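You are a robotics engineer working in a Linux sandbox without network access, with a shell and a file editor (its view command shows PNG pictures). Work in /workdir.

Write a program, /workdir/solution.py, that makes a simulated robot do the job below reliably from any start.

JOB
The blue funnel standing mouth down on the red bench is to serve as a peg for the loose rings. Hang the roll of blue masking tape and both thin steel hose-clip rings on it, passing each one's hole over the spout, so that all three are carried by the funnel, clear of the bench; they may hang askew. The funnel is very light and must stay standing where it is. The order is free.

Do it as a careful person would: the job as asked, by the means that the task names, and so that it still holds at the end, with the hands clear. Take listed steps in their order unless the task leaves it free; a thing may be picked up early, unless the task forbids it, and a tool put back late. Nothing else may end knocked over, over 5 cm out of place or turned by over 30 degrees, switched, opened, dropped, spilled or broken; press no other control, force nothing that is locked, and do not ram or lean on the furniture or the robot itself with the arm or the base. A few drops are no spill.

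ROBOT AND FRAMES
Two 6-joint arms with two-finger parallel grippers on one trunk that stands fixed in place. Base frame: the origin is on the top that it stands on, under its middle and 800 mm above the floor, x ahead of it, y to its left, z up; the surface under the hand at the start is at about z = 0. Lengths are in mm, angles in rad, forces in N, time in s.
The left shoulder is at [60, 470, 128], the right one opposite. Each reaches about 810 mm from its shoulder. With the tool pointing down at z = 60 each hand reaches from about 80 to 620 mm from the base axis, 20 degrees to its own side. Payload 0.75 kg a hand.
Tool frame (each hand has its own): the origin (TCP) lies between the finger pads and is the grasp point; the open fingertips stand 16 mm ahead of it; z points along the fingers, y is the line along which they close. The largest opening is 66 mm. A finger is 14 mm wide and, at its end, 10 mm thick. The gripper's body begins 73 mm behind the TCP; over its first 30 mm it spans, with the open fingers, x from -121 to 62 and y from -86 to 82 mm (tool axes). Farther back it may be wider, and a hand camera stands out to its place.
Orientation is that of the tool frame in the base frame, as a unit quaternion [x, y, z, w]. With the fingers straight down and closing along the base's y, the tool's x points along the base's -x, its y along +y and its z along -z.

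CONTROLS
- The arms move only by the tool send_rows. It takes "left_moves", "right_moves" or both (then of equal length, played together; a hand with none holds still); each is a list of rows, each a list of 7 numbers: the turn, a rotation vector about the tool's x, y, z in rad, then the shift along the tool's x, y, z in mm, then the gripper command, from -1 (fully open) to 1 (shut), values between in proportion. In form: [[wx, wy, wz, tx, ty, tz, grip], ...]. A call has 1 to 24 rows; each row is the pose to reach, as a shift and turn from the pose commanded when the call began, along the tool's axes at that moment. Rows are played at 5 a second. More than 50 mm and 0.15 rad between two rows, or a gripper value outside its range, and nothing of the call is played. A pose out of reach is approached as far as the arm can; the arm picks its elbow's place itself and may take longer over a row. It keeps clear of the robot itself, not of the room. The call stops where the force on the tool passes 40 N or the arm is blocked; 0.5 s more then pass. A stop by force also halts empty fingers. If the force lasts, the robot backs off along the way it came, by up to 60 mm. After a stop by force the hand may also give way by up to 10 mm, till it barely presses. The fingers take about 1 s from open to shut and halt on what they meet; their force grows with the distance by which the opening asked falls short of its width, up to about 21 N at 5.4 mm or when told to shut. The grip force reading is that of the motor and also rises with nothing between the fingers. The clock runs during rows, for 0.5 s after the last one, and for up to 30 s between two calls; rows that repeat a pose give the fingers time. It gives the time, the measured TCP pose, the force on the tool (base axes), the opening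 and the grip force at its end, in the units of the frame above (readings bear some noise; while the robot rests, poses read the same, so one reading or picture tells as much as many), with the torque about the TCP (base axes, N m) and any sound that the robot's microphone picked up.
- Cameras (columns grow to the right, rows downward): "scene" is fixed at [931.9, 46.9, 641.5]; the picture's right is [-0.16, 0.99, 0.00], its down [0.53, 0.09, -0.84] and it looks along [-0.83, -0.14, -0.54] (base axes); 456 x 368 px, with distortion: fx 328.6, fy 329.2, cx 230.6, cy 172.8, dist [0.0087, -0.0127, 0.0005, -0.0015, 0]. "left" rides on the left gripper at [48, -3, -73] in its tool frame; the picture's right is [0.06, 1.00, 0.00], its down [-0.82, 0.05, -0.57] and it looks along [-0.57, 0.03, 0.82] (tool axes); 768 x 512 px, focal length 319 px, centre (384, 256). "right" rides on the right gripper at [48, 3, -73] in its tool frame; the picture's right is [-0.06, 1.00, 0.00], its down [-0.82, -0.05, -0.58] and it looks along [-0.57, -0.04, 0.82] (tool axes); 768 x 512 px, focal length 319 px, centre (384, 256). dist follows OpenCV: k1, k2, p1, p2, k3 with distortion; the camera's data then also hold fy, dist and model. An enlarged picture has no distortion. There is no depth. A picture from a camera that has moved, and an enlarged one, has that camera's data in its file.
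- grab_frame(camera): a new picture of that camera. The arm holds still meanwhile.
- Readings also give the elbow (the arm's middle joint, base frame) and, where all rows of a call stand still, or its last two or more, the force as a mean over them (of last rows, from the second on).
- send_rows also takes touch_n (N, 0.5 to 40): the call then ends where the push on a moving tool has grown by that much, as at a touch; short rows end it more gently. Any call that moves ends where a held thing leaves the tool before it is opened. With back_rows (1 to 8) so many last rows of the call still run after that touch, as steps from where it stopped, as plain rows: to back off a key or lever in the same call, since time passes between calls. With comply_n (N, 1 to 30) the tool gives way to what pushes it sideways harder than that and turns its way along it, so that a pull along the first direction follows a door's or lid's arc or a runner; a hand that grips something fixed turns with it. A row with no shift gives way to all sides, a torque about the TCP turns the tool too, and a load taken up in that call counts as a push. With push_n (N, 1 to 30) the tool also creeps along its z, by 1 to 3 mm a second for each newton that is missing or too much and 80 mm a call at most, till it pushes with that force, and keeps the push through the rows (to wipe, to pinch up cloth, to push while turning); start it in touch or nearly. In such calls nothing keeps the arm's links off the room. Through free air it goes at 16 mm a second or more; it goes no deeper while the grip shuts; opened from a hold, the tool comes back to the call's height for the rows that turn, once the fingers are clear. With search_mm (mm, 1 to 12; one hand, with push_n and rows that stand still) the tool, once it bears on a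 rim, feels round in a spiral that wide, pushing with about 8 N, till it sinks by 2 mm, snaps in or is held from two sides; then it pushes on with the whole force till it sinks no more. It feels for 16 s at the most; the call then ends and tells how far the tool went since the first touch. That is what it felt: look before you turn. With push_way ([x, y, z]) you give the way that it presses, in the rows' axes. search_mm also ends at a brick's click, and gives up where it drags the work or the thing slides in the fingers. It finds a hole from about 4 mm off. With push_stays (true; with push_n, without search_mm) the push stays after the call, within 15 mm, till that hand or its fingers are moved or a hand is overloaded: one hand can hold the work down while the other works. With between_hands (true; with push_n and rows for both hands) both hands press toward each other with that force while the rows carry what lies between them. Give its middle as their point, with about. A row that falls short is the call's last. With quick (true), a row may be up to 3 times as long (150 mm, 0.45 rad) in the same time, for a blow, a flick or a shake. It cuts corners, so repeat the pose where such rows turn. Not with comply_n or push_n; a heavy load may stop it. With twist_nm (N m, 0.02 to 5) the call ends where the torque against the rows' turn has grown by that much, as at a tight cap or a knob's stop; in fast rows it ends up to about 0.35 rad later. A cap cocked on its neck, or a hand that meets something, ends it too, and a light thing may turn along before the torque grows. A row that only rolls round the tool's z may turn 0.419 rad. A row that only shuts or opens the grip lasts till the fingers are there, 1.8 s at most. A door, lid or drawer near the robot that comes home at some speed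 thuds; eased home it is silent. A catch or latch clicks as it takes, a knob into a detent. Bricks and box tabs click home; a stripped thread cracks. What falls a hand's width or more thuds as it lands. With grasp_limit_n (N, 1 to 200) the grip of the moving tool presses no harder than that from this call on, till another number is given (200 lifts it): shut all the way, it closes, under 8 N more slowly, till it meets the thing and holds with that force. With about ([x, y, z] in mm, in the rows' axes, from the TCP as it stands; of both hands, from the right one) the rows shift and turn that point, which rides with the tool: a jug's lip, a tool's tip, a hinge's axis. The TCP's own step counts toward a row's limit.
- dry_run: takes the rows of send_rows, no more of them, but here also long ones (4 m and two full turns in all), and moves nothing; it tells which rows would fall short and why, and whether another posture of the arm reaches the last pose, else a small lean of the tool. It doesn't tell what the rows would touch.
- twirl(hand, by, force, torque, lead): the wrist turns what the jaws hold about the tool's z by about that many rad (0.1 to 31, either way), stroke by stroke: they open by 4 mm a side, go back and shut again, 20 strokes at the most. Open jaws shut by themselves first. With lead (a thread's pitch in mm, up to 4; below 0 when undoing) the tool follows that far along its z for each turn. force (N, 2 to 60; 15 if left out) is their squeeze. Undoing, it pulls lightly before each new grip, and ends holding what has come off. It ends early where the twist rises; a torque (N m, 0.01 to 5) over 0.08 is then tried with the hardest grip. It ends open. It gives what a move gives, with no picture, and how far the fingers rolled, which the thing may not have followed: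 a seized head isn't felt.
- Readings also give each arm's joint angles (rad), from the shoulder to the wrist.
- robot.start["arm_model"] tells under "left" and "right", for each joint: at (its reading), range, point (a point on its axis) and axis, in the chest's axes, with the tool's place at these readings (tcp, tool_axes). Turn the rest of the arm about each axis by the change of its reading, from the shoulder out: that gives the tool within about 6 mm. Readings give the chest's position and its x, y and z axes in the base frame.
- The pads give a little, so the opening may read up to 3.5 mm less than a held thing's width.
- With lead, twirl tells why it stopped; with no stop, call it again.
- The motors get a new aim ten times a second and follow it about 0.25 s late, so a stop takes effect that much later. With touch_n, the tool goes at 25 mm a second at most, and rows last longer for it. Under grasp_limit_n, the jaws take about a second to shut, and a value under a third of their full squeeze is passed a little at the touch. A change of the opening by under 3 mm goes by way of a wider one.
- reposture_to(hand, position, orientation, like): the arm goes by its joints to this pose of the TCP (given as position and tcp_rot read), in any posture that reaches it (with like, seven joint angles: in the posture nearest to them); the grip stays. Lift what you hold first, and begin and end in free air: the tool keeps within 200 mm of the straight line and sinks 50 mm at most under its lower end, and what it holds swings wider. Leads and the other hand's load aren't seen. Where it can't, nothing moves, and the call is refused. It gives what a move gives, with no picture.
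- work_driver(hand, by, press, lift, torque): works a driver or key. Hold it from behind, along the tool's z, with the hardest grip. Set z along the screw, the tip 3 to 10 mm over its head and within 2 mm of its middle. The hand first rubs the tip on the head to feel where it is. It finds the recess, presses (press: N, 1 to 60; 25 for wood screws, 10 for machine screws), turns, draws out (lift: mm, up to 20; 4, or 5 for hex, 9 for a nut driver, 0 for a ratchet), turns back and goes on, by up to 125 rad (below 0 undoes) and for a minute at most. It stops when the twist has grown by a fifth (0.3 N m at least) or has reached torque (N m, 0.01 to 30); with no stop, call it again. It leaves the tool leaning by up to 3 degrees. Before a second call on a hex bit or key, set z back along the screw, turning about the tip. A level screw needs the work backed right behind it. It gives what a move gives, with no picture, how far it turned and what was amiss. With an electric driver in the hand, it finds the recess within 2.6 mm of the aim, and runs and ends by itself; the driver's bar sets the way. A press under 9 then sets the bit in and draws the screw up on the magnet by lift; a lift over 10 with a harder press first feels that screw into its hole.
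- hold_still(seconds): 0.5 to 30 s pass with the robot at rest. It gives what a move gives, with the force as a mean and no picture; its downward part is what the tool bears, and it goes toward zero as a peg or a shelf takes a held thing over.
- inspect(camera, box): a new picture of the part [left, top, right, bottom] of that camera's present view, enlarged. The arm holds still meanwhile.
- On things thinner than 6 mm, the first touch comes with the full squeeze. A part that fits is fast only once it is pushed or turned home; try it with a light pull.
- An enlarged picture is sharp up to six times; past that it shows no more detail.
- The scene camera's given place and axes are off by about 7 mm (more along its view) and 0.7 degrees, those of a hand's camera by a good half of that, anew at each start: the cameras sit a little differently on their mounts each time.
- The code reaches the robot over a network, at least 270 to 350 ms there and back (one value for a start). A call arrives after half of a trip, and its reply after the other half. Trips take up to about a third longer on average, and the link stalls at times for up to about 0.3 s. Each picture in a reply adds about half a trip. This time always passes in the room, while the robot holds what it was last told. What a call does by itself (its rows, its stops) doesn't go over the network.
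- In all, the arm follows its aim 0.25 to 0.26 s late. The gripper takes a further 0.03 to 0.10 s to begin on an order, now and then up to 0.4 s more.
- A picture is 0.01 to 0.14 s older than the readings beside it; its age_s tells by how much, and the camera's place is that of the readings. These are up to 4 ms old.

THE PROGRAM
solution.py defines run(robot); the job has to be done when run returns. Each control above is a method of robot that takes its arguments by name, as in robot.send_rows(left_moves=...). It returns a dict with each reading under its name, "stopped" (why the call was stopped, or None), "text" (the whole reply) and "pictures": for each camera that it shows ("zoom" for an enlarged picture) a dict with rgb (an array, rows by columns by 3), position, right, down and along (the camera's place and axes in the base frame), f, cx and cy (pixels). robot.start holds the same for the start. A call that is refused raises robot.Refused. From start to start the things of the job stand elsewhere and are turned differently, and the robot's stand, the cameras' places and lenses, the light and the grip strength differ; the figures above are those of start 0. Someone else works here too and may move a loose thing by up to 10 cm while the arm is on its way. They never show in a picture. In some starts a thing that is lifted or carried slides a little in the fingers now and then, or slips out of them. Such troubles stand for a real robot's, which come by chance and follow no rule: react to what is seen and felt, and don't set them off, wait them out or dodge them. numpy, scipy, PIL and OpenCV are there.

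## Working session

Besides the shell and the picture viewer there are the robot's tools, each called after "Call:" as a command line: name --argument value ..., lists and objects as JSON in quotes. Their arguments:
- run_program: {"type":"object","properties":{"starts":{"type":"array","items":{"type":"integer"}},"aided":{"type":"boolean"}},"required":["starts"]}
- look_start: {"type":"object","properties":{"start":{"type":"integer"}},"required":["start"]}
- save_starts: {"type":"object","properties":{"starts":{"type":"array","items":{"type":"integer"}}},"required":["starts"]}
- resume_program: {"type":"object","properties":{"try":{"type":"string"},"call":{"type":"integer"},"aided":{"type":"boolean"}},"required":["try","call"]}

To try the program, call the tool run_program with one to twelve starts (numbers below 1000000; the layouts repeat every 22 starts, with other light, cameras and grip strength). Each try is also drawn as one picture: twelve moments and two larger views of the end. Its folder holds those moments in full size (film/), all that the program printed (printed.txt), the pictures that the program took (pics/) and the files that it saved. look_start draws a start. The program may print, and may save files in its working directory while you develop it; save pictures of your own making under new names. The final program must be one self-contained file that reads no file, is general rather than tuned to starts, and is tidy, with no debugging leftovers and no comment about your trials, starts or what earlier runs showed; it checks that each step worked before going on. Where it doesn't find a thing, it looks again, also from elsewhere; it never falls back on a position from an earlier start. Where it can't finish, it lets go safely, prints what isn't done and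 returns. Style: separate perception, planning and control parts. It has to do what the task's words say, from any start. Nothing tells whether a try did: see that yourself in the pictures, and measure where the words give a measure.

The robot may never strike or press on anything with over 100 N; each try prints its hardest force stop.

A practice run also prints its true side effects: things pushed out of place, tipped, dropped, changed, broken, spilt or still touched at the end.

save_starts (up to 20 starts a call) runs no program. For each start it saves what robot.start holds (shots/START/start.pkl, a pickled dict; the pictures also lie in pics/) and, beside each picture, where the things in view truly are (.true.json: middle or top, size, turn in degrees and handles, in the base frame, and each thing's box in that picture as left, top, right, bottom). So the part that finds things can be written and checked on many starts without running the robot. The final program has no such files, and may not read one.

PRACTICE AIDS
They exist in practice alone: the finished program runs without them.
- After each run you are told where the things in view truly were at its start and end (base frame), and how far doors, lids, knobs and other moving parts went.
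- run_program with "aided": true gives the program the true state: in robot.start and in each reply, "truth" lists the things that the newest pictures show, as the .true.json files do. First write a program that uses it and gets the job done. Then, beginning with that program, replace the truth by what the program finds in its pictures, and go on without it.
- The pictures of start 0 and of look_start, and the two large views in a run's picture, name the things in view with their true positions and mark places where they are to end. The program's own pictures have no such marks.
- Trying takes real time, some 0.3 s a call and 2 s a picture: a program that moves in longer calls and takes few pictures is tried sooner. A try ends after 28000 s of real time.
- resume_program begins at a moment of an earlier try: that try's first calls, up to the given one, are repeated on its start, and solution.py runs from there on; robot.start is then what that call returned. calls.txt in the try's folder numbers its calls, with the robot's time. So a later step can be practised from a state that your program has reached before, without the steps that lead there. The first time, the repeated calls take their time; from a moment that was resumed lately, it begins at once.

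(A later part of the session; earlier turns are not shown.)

View /workdir/m0.png

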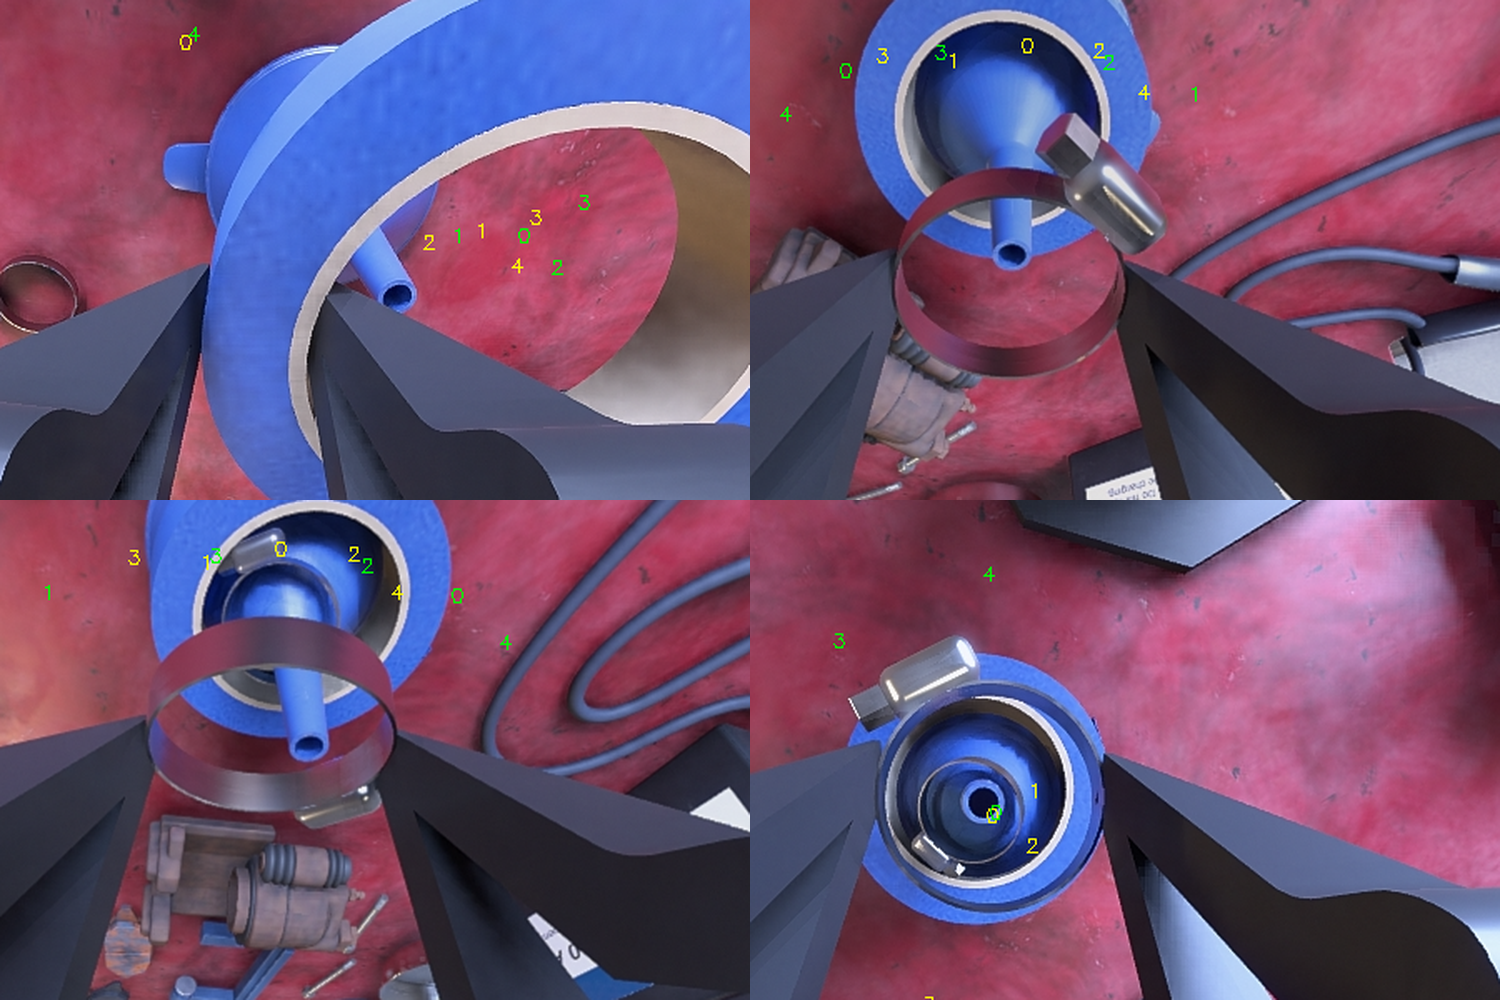

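```bash
cd /workdir/dev && wc -l parts/*.py && cat parts/10_basics.py parts/20_perception.py
```

```text
  109 parts/10_basics.py
  404 parts/20_perception.py
  150 parts/25_finding.py
  346 parts/30_planning.py
  156 parts/40_control.py
  380 parts/50_job.py
 1545 total
"""Hangs a roll of tape and two hose clips on the spout of an upturned funnel.

The file has five parts: geometry, perception, planning, control and the job.
Lengths are in mm and angles in rad, in the base frame unless said otherwise.
"""
import re
from dataclasses import dataclass, replace
from itertools import islice, product
from operator import attrgetter, itemgetter
from typing import Callable

import cv2
import numpy as np
from scipy.optimize import least_squares
from scipy.spatial.transform import Rotation

# =============================================================================
# Geometry
# =============================================================================

UP = np.array([0.0, 0.0, 1.0])
FLAT = np.array([1.0, 1.0, 0.0])
TOOL_DOWN = np.diag([-1.0, 1.0, -1.0])
MAX_OPENING = 66.0
FINGERTIP = 16.0                     # how far the fingertips stand ahead of the TCP

# Round things are given as (radius, height) profiles, from the foot up.
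FUNNEL = ((57.5, 0.0), (57.5, 6.0), (8.3, 71.5), (6.0, 125.0))
SPOUT_TOP = 125.0
SPOUT_BORE = 4.4
TAPE_OUTER, TAPE_CORE, TAPE_INNER, TAPE_HEIGHT = 56.0, 40.8, 38.0, 25.0
CLIP_RADIUS, CLIP_HEIGHT = 20.4, 9.0     # of the band; the radius is that of its top edge's middle
HOUSING_RADIUS, HOUSING_BULGE = 25.0, 10.0   # of the screw housing's middle; how far it stands out


def unit(vector):
    return vector / np.linalg.norm(vector, axis=-1, keepdims=True)


def turn(rotvec):
    return Rotation.from_rotvec(rotvec).as_matrix()


def rotvec_of(matrix):
    return Rotation.from_matrix(matrix).as_rotvec()


def wrap(angle):
    return (angle + np.pi) % (2 * np.pi) - np.pi


def heading(angle):
    """Level unit vector(s) at this angle from the base's x."""
    return np.stack([np.cos(angle), np.sin(angle), np.zeros_like(angle)], -1)


def bearing(vector):
    return float(np.arctan2(vector[1], vector[0]))


def level_distance(a, b):
    return float(np.hypot(a[0] - b[0], a[1] - b[1]))


def angle_between(a, b):
    return float(np.arccos(np.clip(unit(a) @ unit(b), -1.0, 1.0)))


def turn_between(a, b):
    """The smallest rotation that takes direction a to direction b."""
    normal = np.cross(a, b)
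    size = np.linalg.norm(normal)
    return turn(normal / size * np.arctan2(size, a @ b)) if size > 1e-9 else np.eye(3)


def seat_height(radius):
    """The height at which a level ring with a hole of this radius rests on the funnel."""
    return float(np.interp(radius, [FUNNEL[2][0], FUNNEL[1][0]], [FUNNEL[2][1], FUNNEL[1][1]]))


@dataclass(frozen=True)
class Pose:
    """A place and an orientation; the columns of axes are the frame's x, y and z."""
    place: np.ndarray
    axes: np.ndarray

    def to_base(self, points):
        return self.place + np.asarray(points) @ self.axes.T

    def to_local(self, points):
        return (np.asarray(points) - self.place) @ self.axes

    def shifted(self, shift):
        return Pose(self.place + shift, self.axes)

    def __matmul__(self, other):
        return Pose(self.to_base(other.place), self.axes @ other.axes)

    def inverse(self):
        return Pose(-self.place @ self.axes, self.axes.T)


def upright(place):
    return Pose(np.asarray(place, float), np.eye(3))


def tool_axes(yaw, pitch=0.0, roll=0.0):
    """Fingers down with the camera facing along yaw; a positive pitch swings them that way."""
    return turn([0, 0, yaw]) @ turn([0, -pitch, 0]) @ turn([roll, 0, 0]) @ TOOL_DOWN


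# =============================================================================
# Perception
# =============================================================================

# Edges of a finger as its own hand's camera sees them: (x, y beyond the pad, z) in the tool frame.
FINGER_OUTLINE = np.array([[17.3, 22.0, -30.0], [8.3, 0.9, 16.0], [8.3, 0.0, 16.0],
                           [-1.7, 0.0, 16.0], [-26.5, 7.0, -52.0]])


class View:
    """A picture, its camera, and the colour channels that the things stand out in."""

    def __init__(self, picture):
        axes = [unit(np.asarray(picture[name], float)) for name in ("right", "down", "along")]
        self.camera = Pose(np.asarray(picture["position"], float), np.column_stack(axes))
        self.focal = np.array([picture["f"], picture.get("fy", picture["f"])], float)
        self.middle = np.array([picture["cx"], picture["cy"]], float) - 0.5
        self.size = np.array(picture["rgb"].shape[1::-1])
        self.colours = rgb = picture["rgb"].astype(np.float32)
        red, green, blue = cv2.split(rgb)
        self.channels = {"blue": (blue - red) / (blue + red + 30),
                         "red": (red - green) / (red + green + 20),
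                         "paint": (red - green) / 100,
                         "light": np.log(green + 15),
                         "pale": np.log((rgb.min(2) + 15) / (rgb.max(2) + 15)),
                         "free": np.ones_like(green)}

    def project(self, points):
        local = self.camera.to_local(points)
        return local[..., :2] / np.maximum(local[..., 2:], 1e-3) * self.focal + self.middle

    def scale_at(self, point):
        """Pixels per mm at this point."""
        return self.focal[0] / max(self.camera.to_local(point)[2], 1.0)

    def sample(self, channel, pixels):
        """Values at a 2-D array of pixels; NaN outside the picture and behind the fingers."""
        columns, rows = np.moveaxis(np.clip(pixels, -1e4, 1e4).astype(np.float32), -1, 0)
        values, free = (cv2.remap(self.channels[name], columns, rows, cv2.INTER_LINEAR)
                        for name in (channel, "free"))
        return np.where(free > 0.99, values, np.nan)

    def finger_wedges(self, tool, opening):
        """The corners of the part of the picture that each finger covers."""
        reach = 20.0 * self.focal[0]
        return [np.vstack([corners[1:4], corners[1] + reach * unit(corners[0] - corners[1]),
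                           corners[3] + reach * unit(corners[4] - corners[3])])
                for corners in (self.project(finger_outline(tool, opening, side)) for side in (-1, 1))]

    def mask_fingers(self, tool, opening):
        """Marks what the fingers cover as unseen."""
        for wedge in self.finger_wedges(tool, opening):
            hull = cv2.convexHull(wedge.round().astype(np.int32))
            cv2.fillConvexPoly(self.channels["free"], hull, 0.0)
            cv2.polylines(self.channels["free"], [hull], True, 0.0, int(self.focal[0] / 45) + 1)

    def hide_line(self, points, width):
        """Marks a closed line of this width (mm) as unseen."""
        cv2.polylines(self.channels["free"], [self.project(points).round().astype(np.int32)], True, 0.0,
                      int(width * self.scale_at(points[0])) + 1)

    def bench_point(self):
        """Where the part of the picture that no finger covers meets the bench."""
        ray = self.camera.axes @ [0.0, -0.3, 1.0]
        return self.camera.place - ray * self.camera.place[2] / min(ray[2], -0.3)

    def box_around(self, point, half_width):
        """The part of the picture, in its own proportions, that holds this much round a point."""
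        half = np.minimum(half_width * self.scale_at(point) * self.size / self.size[1], self.size / 2)
        middle = np.clip(self.project(point), half, self.size - half)
        return [int(v) for v in (*(middle - half), *(middle + half))]


def finger_outline(tool, opening, side):
    return tool.to_base((FINGER_OUTLINE + [0, opening / 2, 0]) * [1, side, 1])


@dataclass(eq=False)
class Sighting:
    """A round thing as fitted to a picture: its pose has the middle of its foot as origin."""
    pose: Pose
    support: float                   # share of its outline that the picture confirms
    housing: np.ndarray = None       # clips: the way from the middle to the screw housing

    @property
    def place(self):
        return self.pose.place

    @property
    def axis(self):
        return self.pose.axes[:, 2]


# ---- finding things on the bench --------------------------------------------

def plane_grid(middle, half_width, step):
    offsets = np.arange(-half_width, half_width + step / 2, step)
    x, y = np.meshgrid(middle[0] + offsets, middle[1] + offsets)
    return np.dstack([x, y, np.zeros_like(x)])


def annulus_mean(values, inner, outer):
    """Mean of the known values over an annulus round each cell, and the share that is known."""
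    span = np.arange(-int(outer), int(outer) + 1)
    radius = np.hypot(*np.meshgrid(span, span))
    kernel = ((radius >= inner) & (radius <= outer)).astype(np.float32)
    known, total = (cv2.filter2D(image.astype(np.float32), -1, kernel / kernel.sum(),
                                 borderType=cv2.BORDER_CONSTANT)
                    for image in (np.isfinite(values), np.nan_to_num(values)))
    return total / np.maximum(known, 0.05), known


def peaks(score, grid, least, apart, count):
    """The places of the highest scores, no two closer than apart."""
    score, found = score.copy(), []
    while len(found) < count and score.max() >= least:
        place = grid[np.unravel_index(score.argmax(), score.shape)]
        found.append(place)
        score[np.linalg.norm(grid - place, axis=-1) < apart] = -np.inf
    return found


# Annuli (inner radius, outer radius, height) that are blue (+) or not blue (-), with weights.
TAPE_PATTERN = ((43, 54, 25, 1.0), (0, 34, 25, -0.7), (62, 70, 25, -0.3))
FUNNEL_PATTERN = ((40, 54, 6, 0.5), (0, 30, 36, 0.5), (64, 76, 3, -0.8))


def blue_candidates(view, pattern, middle, half_width, step=2.5):
    grid = plane_grid(middle, half_width + 80, step)
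    score = np.zeros(grid.shape[:2])
    for inner, outer, height, weight in pattern:
        blue = np.clip(view.sample("blue", view.project(grid + height * UP)) / 0.12 - 0.3, 0, 1)
        mean, known = annulus_mean(blue, inner / step, outer / step)
        score += np.where(known > 0.35, weight * mean, -1.0)
    return peaks(score, grid, 0.45, 50, 4)


def moved(image, shift):
    """The image as sampled this many cells (x, y) away from each cell."""
    return np.roll(image, -np.round(shift[1::-1]).astype(int), (0, 1))


def clip_candidates(view, middle, half_width):
    """Places at the height of middle where a thin light or pale line runs round a clip-sized circle."""
    step = float(np.clip(1 / view.scale_at(middle), 0.35, 0.7))
    grid = plane_grid(middle, half_width + 25, step) + middle[2] * UP
    pixels = view.project(grid + CLIP_HEIGHT * UP)
    images = [cv2.GaussianBlur(view.sample(name, pixels), (0, 0), 0.7) for name in ("light", "pale")]
    gap = max(1.1, 1.5 / view.scale_at(middle)) / step
    score = np.zeros_like(images[0])
    ways = heading(np.arange(16) * np.pi / 16)
    for way in ways:
        ridge = np.fmax(*(image - np.maximum(moved(image, gap * way), moved(image, -gap * way))
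                          for image in images))
        ridge = np.minimum(np.fmax(ridge / 0.25 - 0.1, 0), 1)
        ridge = cv2.dilate(ridge, np.ones((int(1.5 / step) // 2 * 2 + 1,) * 2, np.uint8))
        score += moved(ridge, CLIP_RADIUS / step * way) + moved(ridge, -CLIP_RADIUS / step * way)
    return peaks(score / (2 * len(ways)), grid, 0.17, 15, 5)


# ---- fitting outlines -------------------------------------------------------

@dataclass
class Outline:
    """Points of a model's outline with their tangents, and how the outline shows."""
    points: np.ndarray
    tangents: np.ndarray
    rises: dict                      # per channel, the least change going outward; signed
    ridge: bool = False              # a thin line rather than a step


def circle(radius, height, angles):
    return radius * heading(angles) + height * UP, heading(angles + np.pi / 2)


def silhouette(profile, eye, spacing=3.0):
    """Points and tangents of a round solid's outline as seen from eye, in the solid's frame."""
    rim = [(0.0, profile[0][1]), *profile, (0.0, profile[-1][1])]
    distance, toward = np.hypot(eye[0], eye[1]) + 1e-6, bearing(eye)

    def faces_eye(a, b, angles):
        return ((b[1] - a[1]) * (distance * np.cos(angles - toward) - a[0])
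                > (b[0] - a[0]) * (eye[2] - a[1]))

    pieces = []
    for below, corner, above in zip(rim, rim[1:], rim[2:]):
        angles = np.linspace(0, 2 * np.pi, max(16, int(2 * np.pi * corner[0] / spacing)), endpoint=False)
        angles = angles[faces_eye(below, corner, angles) != faces_eye(corner, above, angles)]
        pieces.append(circle(*corner, angles))
    for (r0, z0), (r1, z1) in zip(profile, profile[1:]):
        cosine = (r0 + (r1 - r0) / (z1 - z0) * (eye[2] - z0)) / distance
        for sign in (-1, 1) if abs(cosine) < 1 else ():
            way = heading(toward + sign * np.arccos(cosine))
            foot, top = r0 * way + z0 * UP, r1 * way + z1 * UP
            shares = np.linspace(0, 1, int(np.linalg.norm(top - foot) / spacing) + 2)[1:-1, None]
            pieces.append((foot + shares * (top - foot), np.tile(unit(top - foot), (len(shares), 1))))
    return [np.vstack(part) for part in zip(*pieces)]


def full_turn(count):
    return np.linspace(0, 2 * np.pi, count, endpoint=False)


def funnel_silhouette(eye):
    """The part of the funnel's outline that does not have the funnel itself behind it."""
    points, tangents = silhouette(FUNNEL, eye, spacing=1.5)
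    rim_radius, rim_height = FUNNEL[1]
    behind = eye + (points - eye) * (eye[2] - rim_height) / (eye[2] - points[:, 2:])
    clear = (np.hypot(behind[:, 0], behind[:, 1]) > rim_radius - 0.1) | (points[:, 2] <= rim_height)
    return points[clear], tangents[clear]


def bore_outline(eye):
    """The edge of the spout's bore; seen aslant, its far side is lit and has no clear edge."""
    angles = full_turn(40)
    if angle_between(eye - SPOUT_TOP * UP, UP) > 0.2:
        angles = angles[np.cos(angles - bearing(eye)) > -0.35]
    return Outline(*circle(SPOUT_BORE, SPOUT_TOP, angles), {"light": 0.15})


def funnel_outlines(eye):
    points, tangents = funnel_silhouette(eye)
    return [Outline(points[::2], tangents[::2], {"blue": -0.15}), bore_outline(eye)]


def spout_outlines(eye):
    points, tangents = funnel_silhouette(eye)
    upper = points[:, 2] > SPOUT_TOP - 15
    return [bore_outline(eye), Outline(points[upper], tangents[upper], {"blue": -0.15})]


def tape_outlines(eye):
    return [Outline(*silhouette(((TAPE_OUTER, 0.0), (TAPE_OUTER, TAPE_HEIGHT)), eye), {"blue": -0.15}),
            Outline(*circle(TAPE_CORE, TAPE_HEIGHT, full_turn(90)), {"blue": 0.06})]


def clip_outlines(eye):
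    return [Outline(*circle(CLIP_RADIUS, CLIP_HEIGHT, full_turn(90)), {"pale": 0.06, "light": 0.15}, ridge=True)]


def hung_clip_outlines(eye):
    """Against the blue funnel only the band's top edge is pale; its sides mirror the blue."""
    return [Outline(*circle(CLIP_RADIUS, CLIP_HEIGHT, full_turn(90)), {"pale": 0.12}, ridge=True)]


def edge_response(profiles, rise, ridge=False, gap=4):
    """How much each position along each profile looks like an edge or a line; 1 is just enough."""
    before, after = (np.pad(part, pad, constant_values=np.nan) for part, pad in
                     ((profiles[:, :-gap], ((0, 0), (gap, 0))), (profiles[:, gap:], ((0, 0), (0, gap)))))
    return (profiles - np.maximum(before, after) if ridge else after - before) / rise


def best_offsets(response, offsets):
    """Per row: the offset in the middle of the strongest response near zero, and that response."""
    response = np.nan_to_num(response, nan=-1.0)
    nearness = 1 - 0.4 * (offsets / offsets[-1]) ** 2
    best = (response * nearness).argmax(1)
    strength = response[np.arange(len(best)), best]
    weights = np.clip(response - 0.6 * strength[:, None], 0, None)
    weights *= np.abs(np.arange(len(offsets)) - best[:, None]) <= 6
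    return (weights @ offsets) / np.maximum(weights.sum(1), 1e-6), strength


def match_outlines(view, pose, outlines, reach):
    """Searches reach mm to either side of the outlines; gives the model points, the normals
    and the pixels of what was found, and how many points were looked for in all."""
    matches, total = [], 0
    for outline in (outline for outline in outlines if len(outline.points)):
        points = pose.to_base(outline.points)
        scale = view.scale_at(points.mean(0))
        pixels = view.project(points)
        along = unit(view.project(pose.to_base(outline.points + 0.1 * outline.tangents)) - pixels)
        normals = along[:, ::-1] * [1, -1]
        inward = view.project(pose.to_base(outline.points * UP)) - pixels
        normals *= -np.sign((normals * inward).sum(1))[:, None]
        width = max(1.5, (0.9 if outline.ridge else 0.4) * scale)
        steps = int(4 * reach * scale / width) + 5
        offsets = np.arange(-steps, steps + 1) * width / 4
        probes = pixels[:, None] + offsets[:, None] * normals[:, None]
        lanes = [probes + side * width / 2 * along[:, None] for side in (-1, 0, 1)]
        responses = [edge_response(np.mean([view.sample(name, lane) for lane in lanes], 0), rise, outline.ridge)
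                     for name, rise in outline.rises.items()]
        shift, strength = best_offsets(np.max(responses, 0), offsets)
        found = strength > 1
        matches.append((outline.points[found], normals[found], (pixels + shift[:, None] * normals)[found]))
        total += len(points)
    return (*(np.vstack(part) for part in zip(*matches)), total)


def fit_outlines(view, outlines_from, guess, reaches, spread, tilt_spread, tolerance=0.35):
    """Fits a round model to the picture. The guess is trusted to within spread (mm, along its
    axes) and tilt_spread; each pass searches the next of reaches to either side of the outline."""
    pivot = outlines_from(guess.to_local(view.camera.place))[0].points.mean(0) * UP
    scale = view.scale_at(guess.to_base(pivot))
    tolerance = max(tolerance * scale, 0.6)
    prior = np.r_[np.broadcast_to(spread, 3), tilt_spread, tilt_spread]

    def posed(change):
        rotation = turn([change[3], change[4], 0.0])
        return guess @ Pose(change[:3] + pivot - rotation @ pivot, rotation)

    def misfit(change):
        return ((view.project(posed(change).to_base(points)) - targets) * normals).sum(1)

    def residuals(change, width):
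        error = misfit(change) / width
        return np.r_[np.sign(error) * np.sqrt(np.log1p(error ** 2)), change / prior]

    change = np.zeros(5)
    for reach in reaches:
        pose = posed(change)
        outlines = outlines_from(pose.to_local(view.camera.place))
        points, normals, targets, total = match_outlines(view, pose, outlines, reach)
        if len(points) < 8:
            return Sighting(pose, 0.0)
        width = max(tolerance / 2, reach * scale / 6)
        change = least_squares(residuals, change, args=(width,), x_scale=[1, 1, 1, 0.02, 0.02], max_nfev=25).x
    return Sighting(posed(change), float((np.abs(misfit(change)) < tolerance).sum() / total))


# ---- matching circles to edges of any colour --------------------------------

TAPE_CIRCLES = ((TAPE_OUTER, TAPE_HEIGHT), (TAPE_CORE, TAPE_HEIGHT), (TAPE_INNER, TAPE_HEIGHT), (TAPE_INNER, 0.0))
CLIP_CIRCLES = tuple(product((CLIP_RADIUS - 0.4, CLIP_RADIUS + 0.4), (CLIP_HEIGHT, 0.0)))


def edge_field(view, scale):
    """Per pixel, a vector at twice the angle that the edge there faces; it is longest on clear edges."""
    image = cv2.GaussianBlur(np.log(view.colours + 15), (0, 0), max(0.2 * scale, 0.6))
    slopes = (cv2.Sobel(image, -1, 1, 0) + 1j * cv2.Sobel(image, -1, 0, 1)) * scale / 8
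    size = (np.abs(slopes) ** 2).sum(2)
    field = (slopes ** 2).sum(2) / (cv2.GaussianBlur(size, (0, 0), 0.8 * scale) + size + 0.08 ** 2)
    return np.dstack([field.real, field.imag]) * view.channels["free"][..., None]


def posed_rings(frame, states):
    """Places and axes for states (x, y, z, swing, roll): turned about the frame's y and x, then shifted."""
    axes = frame.axes @ Rotation.from_euler("YX", states[:, 3:]).as_matrix()
    return frame.place + (axes @ states[:, :3, None])[..., 0], axes


def state_of(frame, ring):
    swing, roll, _ = Rotation.from_matrix(frame.axes.T @ ring.axes).as_euler("YXZ")
    return np.r_[frame.to_local(ring.place) @ turn([0, swing, 0]) @ turn([roll, 0, 0]), swing, roll]


def edge_scores(view, field, places, axes, circles):
    """For each of many poses of a ring, how well its circles run along edges."""
    points, tangents = (np.vstack(part) for part in zip(*(circle(*each, full_turn(36)) for each in circles)))
    here, ahead = (view.project(places[:, None] + local @ axes.swapaxes(1, 2))
                   for local in (points, points + tangents))
    facing = cv2.remap(field, here.astype(np.float32), None, cv2.INTER_LINEAR) @ [1, 1j]
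    return -(facing * (unit(ahead - here) @ [1, -1j]) ** 2).real.mean(1)


def fit_circles(view, circles, frame, states, penalty):
    """The ring whose circles lie best on edges, from among the states and within their bounds."""
    scale, bounds = view.scale_at(frame.place), (states.min(0), states.max(0))
    edges = edge_field(view, scale)
    steps = np.array(list(product((-1, 0, 1), repeat=5))) * [0.8, 1.2, 1.2, 0.05, 0.05]
    for blur, stride in ((0.8, 0.0), (0.6, 1.0), (0.4, 0.5), (0.2, 0.3)):
        if stride:
            states = np.unique(np.clip(np.vstack(states[:, None] + stride * steps), *bounds).round(3), axis=0)
        scores = edge_scores(view, cv2.GaussianBlur(edges, (0, 0), blur * scale), *posed_rings(frame, states), circles)
        best = np.argsort(penalty(states) - scores)[:25]
        states, scores = states[best], scores[best]
    places, axes = posed_rings(frame, states)
    return Sighting(Pose(places[0], axes[0]), scores[0])


# ---- the hand's own camera --------------------------------------------------

def mount_error(views, tool, opening):
    """How far a hand's camera sits from its given place (tool frame), from pictures of the
    open fingers over different parts of the bench; zero if the fingers do not stand out."""
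    view = views[0]
    paint = np.max([other.channels["paint"] for other in views], 0)
    view.channels["fingers"] = np.clip(paint, 0.1, 0.7)
    points, tangents = [], []
    for side in (-1, 1):
        corners = finger_outline(tool, opening, side)
        for start, end, share, count in ((1, 0, 0.45, 20), (2, 3, 0.9, 10), (3, 4, 0.4, 20)):
            run = corners[end] - corners[start]
            points.append(corners[start] + np.linspace(0.08, share, count)[:, None] * run)
            tangents.append(np.tile(unit(run) * side * (1 if start > end else -1), (count, 1)))
    points, tangents = np.vstack(points), np.vstack(tangents)

    def misfit(shift):
        return ((view.project(points - shift) - targets) * normals).sum(1)

    shift = np.zeros(3)
    for reach in (35, 12, 5):
        pixels = view.project(points - shift)
        normals = unit(view.project(points - shift + 0.1 * tangents) - pixels)[:, ::-1] * [1, -1]
        offsets = np.arange(-reach, reach + 0.1, 0.5)
        probes = (pixels[:, None] + offsets[:, None] * normals[:, None]).astype(np.float32)
        profiles = cv2.remap(view.channels["fingers"], probes[..., 0], probes[..., 1], cv2.INTER_LINEAR)
        moves, strength = best_offsets(edge_response(profiles, 0.15), offsets)
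        targets = pixels + moves[:, None] * normals
        shift = least_squares(lambda s: misfit(s) * (strength > 1), shift, loss="cauchy", f_scale=reach / 6).x
    agreed = (np.abs(misfit(shift)) < 1.5) & (strength > 1)
    return shift @ tool.axes if agreed.mean() > 0.7 else np.zeros(3)
```

```bash
cd /workdir/dev && cat parts/25_finding.py
```

```text
# ---- the things themselves --------------------------------------------------

def best_of(sightings, least=0.0):
    sightings = [sighting for sighting in sightings if sighting.support >= least]
    return max(sightings, key=attrgetter("support"), default=None)


def lies_on_bench(sighting):
    return abs(sighting.place[2]) < 30 and angle_between(sighting.axis, UP) < 0.25


def find_blue(view, pattern, outlines_from, middle, half_width):
    fits = [fit_outlines(view, outlines_from, upright(place), (12, 6, 3, 1.5, 1), (30, 30, 10), 0.06)
            for place in blue_candidates(view, pattern, middle, half_width)]
    return [fit for fit in fits if lies_on_bench(fit)]


def find_funnel(view, middle, half_width):
    return best_of(find_blue(view, FUNNEL_PATTERN, funnel_outlines, middle, half_width), 0.55)


def find_tapes(view, middle, half_width):
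    return [tape for tape in find_blue(view, TAPE_PATTERN, tape_outlines, middle, half_width) if tape.support > 0.3]


def find_clips(view, middle, half_width):
    clips = []
    for place in clip_candidates(view, middle, half_width):
        top = place + CLIP_HEIGHT * UP
        guesses = (upright(place + depth * unit(top - view.camera.place)) for depth in (0, -12, 12))
        fits = [fit_outlines(view, clip_outlines, guess, (3, 2, 1, 1), (30, 30, 12), 0.06) for guess in guesses]
        clip = best_of(filter(lies_on_bench, fits), 0.3)
        if clip:
            clip.housing = find_housing(view, clip.pose)
            clips.append(clip)
    return clips


def find_housing(view, clip):
    """The way from a clip's middle to its screw housing: the pale lump outside the band."""
    ways = heading(full_turn(72))
    points = (HOUSING_RADIUS + np.arange(-2, 3))[:, None, None] * ways + CLIP_HEIGHT * UP
    red = view.sample("red", view.project(clip.to_base(points)))
    pale = np.nan_to_num(np.clip(1 - red / max(np.median(np.nan_to_num(red)), 0.1), 0, 1)).mean(0)
    pale = sum(np.roll(pale, shift) for shift in range(-5, 6)) / 11
    return clip.axes @ ways[pale.argmax()] if pale.max() > 0.25 else None


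def rim_share(view, funnel):
    """How much of the ring round the spout's bore is blue and lighter than the bore."""
    pixels = view.project(funnel.to_base([circle(share * SPOUT_BORE, SPOUT_TOP, full_turn(24))[0] for share in (0.6, 1.18)]))
    (bore, rim), blue = view.sample("light", pixels), view.sample("blue", pixels)[1]
    return np.mean((blue > 0.22) & (rim > np.nan_to_num(bore, nan=9.0).min() + 0.35))


def find_spout(view, expected, half_width):
    """The middle of the spout's tip: a dark disc in a blue rim."""
    step = 0.4
    grid = plane_grid(expected, half_width + 8, step) + expected[2] * UP
    light, blue = (view.sample(name, view.project(grid)) for name in ("light", "blue"))
    bore, known = annulus_mean(light, 0, 0.7 * SPOUT_BORE / step)
    rim, rim_blue = (annulus_mean(image, 1.05 * SPOUT_BORE / step, 1.3 * SPOUT_BORE / step)[0]
                     for image in (light, blue))
    score = np.where(known > 0.6, (rim - bore) * np.clip(rim_blue / 0.3, 0, 1), 0.0)
    fits = [fit_outlines(view, spout_outlines, upright(place - SPOUT_TOP * UP), (1.5, 0.8, 0.4),
                         (20, 20, 10), 0.004, tolerance=0.2) for place in peaks(score, grid, 0.2, 6, 3)]
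    spout = best_of((Sighting(fit.pose, fit.support * rim_share(view, fit.pose)) for fit in fits), 0.45)
    return spout.pose.to_base(SPOUT_TOP * UP) if spout else None


def find_held(view, circles, pinch, last):
    """A ring in the fingers, which may have slid or swung since its last pose. The frame pinch lies
    on the ring's axis, level with the pads; the fingers close along its y and point down its z."""
    height, before = circles[0][1], state_of(pinch, last)
    states = np.array(list(product(np.linspace(-11, 11, 15), np.linspace(-6, 6, 5),
                                   np.linspace(-height - 6, 2 - height / 2, 5), np.linspace(-1.2, 1.2, 25), [0.0])))
    states = np.vstack([states, np.clip(before, states.min(0), states.max(0)) + np.outer((-0.1, 0, 0.1), np.eye(5)[4])])

    def penalty(others):
        return 0.015 * np.minimum(np.linalg.norm((others - before) / [5, 5, 5, 0.4, 0.2], axis=1), 2)

    return best_of([fit_circles(view, circles, pinch, states, penalty)], 0.1)


def count_hung(view, outlines_from, foot, hole, heights, most):
    """How many rings hang round the funnel, with their feet at about these heights. Each ring's
    outline is hidden before the next is looked for."""
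    leans = [np.zeros(3), *(0.25 * heading(full_turn(6)))]
    guesses = [Pose(foot + height * UP + 0.7 * hole * lean, turn_between(UP, unit(UP + lean)))
               for height, lean in product(heights, leans)]
    reaches = np.array([0.2, 0.1, 0.05, 0.04]) * hole
    for count in range(most):
        fits = (fit_outlines(view, outlines_from, guess, reaches, 8, 0.2) for guess in guesses)
        ring = best_of((fit for fit in fits if level_distance(fit.place, foot) < 0.7 * hole
                        and abs(fit.place[2] - np.mean(heights)) < 22), 0.28 if count else 0.4)
        if ring is None:
            return count
        view.hide_line(ring.pose.to_base(outlines_from(ring.pose.to_local(view.camera.place))[-1].points), 0.6)
    return most


def bare_mask(view):
    """The pixels that show the red bench, the worn patches that fade out of it, or a blue thing."""
    colours = cv2.GaussianBlur(view.colours, (0, 0), 1.5)
    red, green, blue = cv2.split(colours)
    painted = (red - green) / (red + green + 20) > 0.19
    slope = np.hypot(*(cv2.Sobel(np.log(colours + 15), -1, *order) for order in ((1, 0), (0, 1)))).max(2) / 8
    faded = (slope < 0.035) & ((red - blue) / (red + blue + 30) > 0.04)
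    smooth = cv2.morphologyEx((painted | faded).astype(np.uint8), cv2.MORPH_OPEN, np.ones((5, 5), np.uint8))
    regions = cv2.connectedComponents(smooth, connectivity=4)[1]
    share = np.bincount(regions.ravel(), painted.ravel()) / np.maximum(np.bincount(regions.ravel()), 1)
    return painted | (smooth > 0) & (share[regions] > 0.3) | (view.channels["blue"] > 0.3)


class ClutterMap:
    """Where, at a few heights, something other than the job's things may stand on the bench."""
    STEP, HALF_WIDTH, MIDDLE = 4.0, 720.0, np.array([200.0, 0.0, 0.0])
    LEVELS = np.array([0.0, 25.0, 50.0])

    def __init__(self):
        self.grid = plane_grid(self.MIDDLE, self.HALF_WIDTH, self.STEP)
        self.weight = np.full((len(self.LEVELS), *self.grid.shape[:2]), 1e-3)
        self.covered = 0.7 * self.weight

    def add(self, view):
        """Near and steep views count the most."""
        view.channels["bare"] = bare_mask(view).astype(np.float32)
        bare = np.array([view.sample("bare", view.project(self.grid + level * UP)) for level in self.LEVELS])
        rays = view.camera.place - self.grid
        weight = np.where(np.isfinite(bare), (300 * rays[..., 2] / (rays ** 2).sum(-1)) ** 4, 0.0)
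        self.covered += weight * np.nan_to_num(1 - bare)
        self.weight += weight

    def gaps(self, own_place, own_radius):
        """A function that gives the level distance of points from the clutter. What lies within
        own_radius of own_place is left out, and thin things count only on the bench itself."""
        covered = (self.covered > 0.55 * self.weight) & (
            np.linalg.norm((self.grid - own_place) * FLAT, axis=-1) > own_radius)
        masks = [cv2.morphologyEx(mask.astype(np.uint8), cv2.MORPH_OPEN, np.ones((5, 5) if level else (2, 2), np.uint8))
                 for mask, level in zip(covered, self.LEVELS)]
        maps = np.array([cv2.distanceTransform(1 - mask, cv2.DIST_L2, 5) for mask in masks]) * self.STEP

        def look_up(points):
            cells = np.round((points - self.grid[0, 0])[:, :2] / self.STEP).astype(int)
            columns, rows = np.clip(cells, 0, len(self.grid) - 1).T
            return maps[np.abs(points[:, 2:] - self.LEVELS).argmin(1), rows, columns]

        return look_up
```

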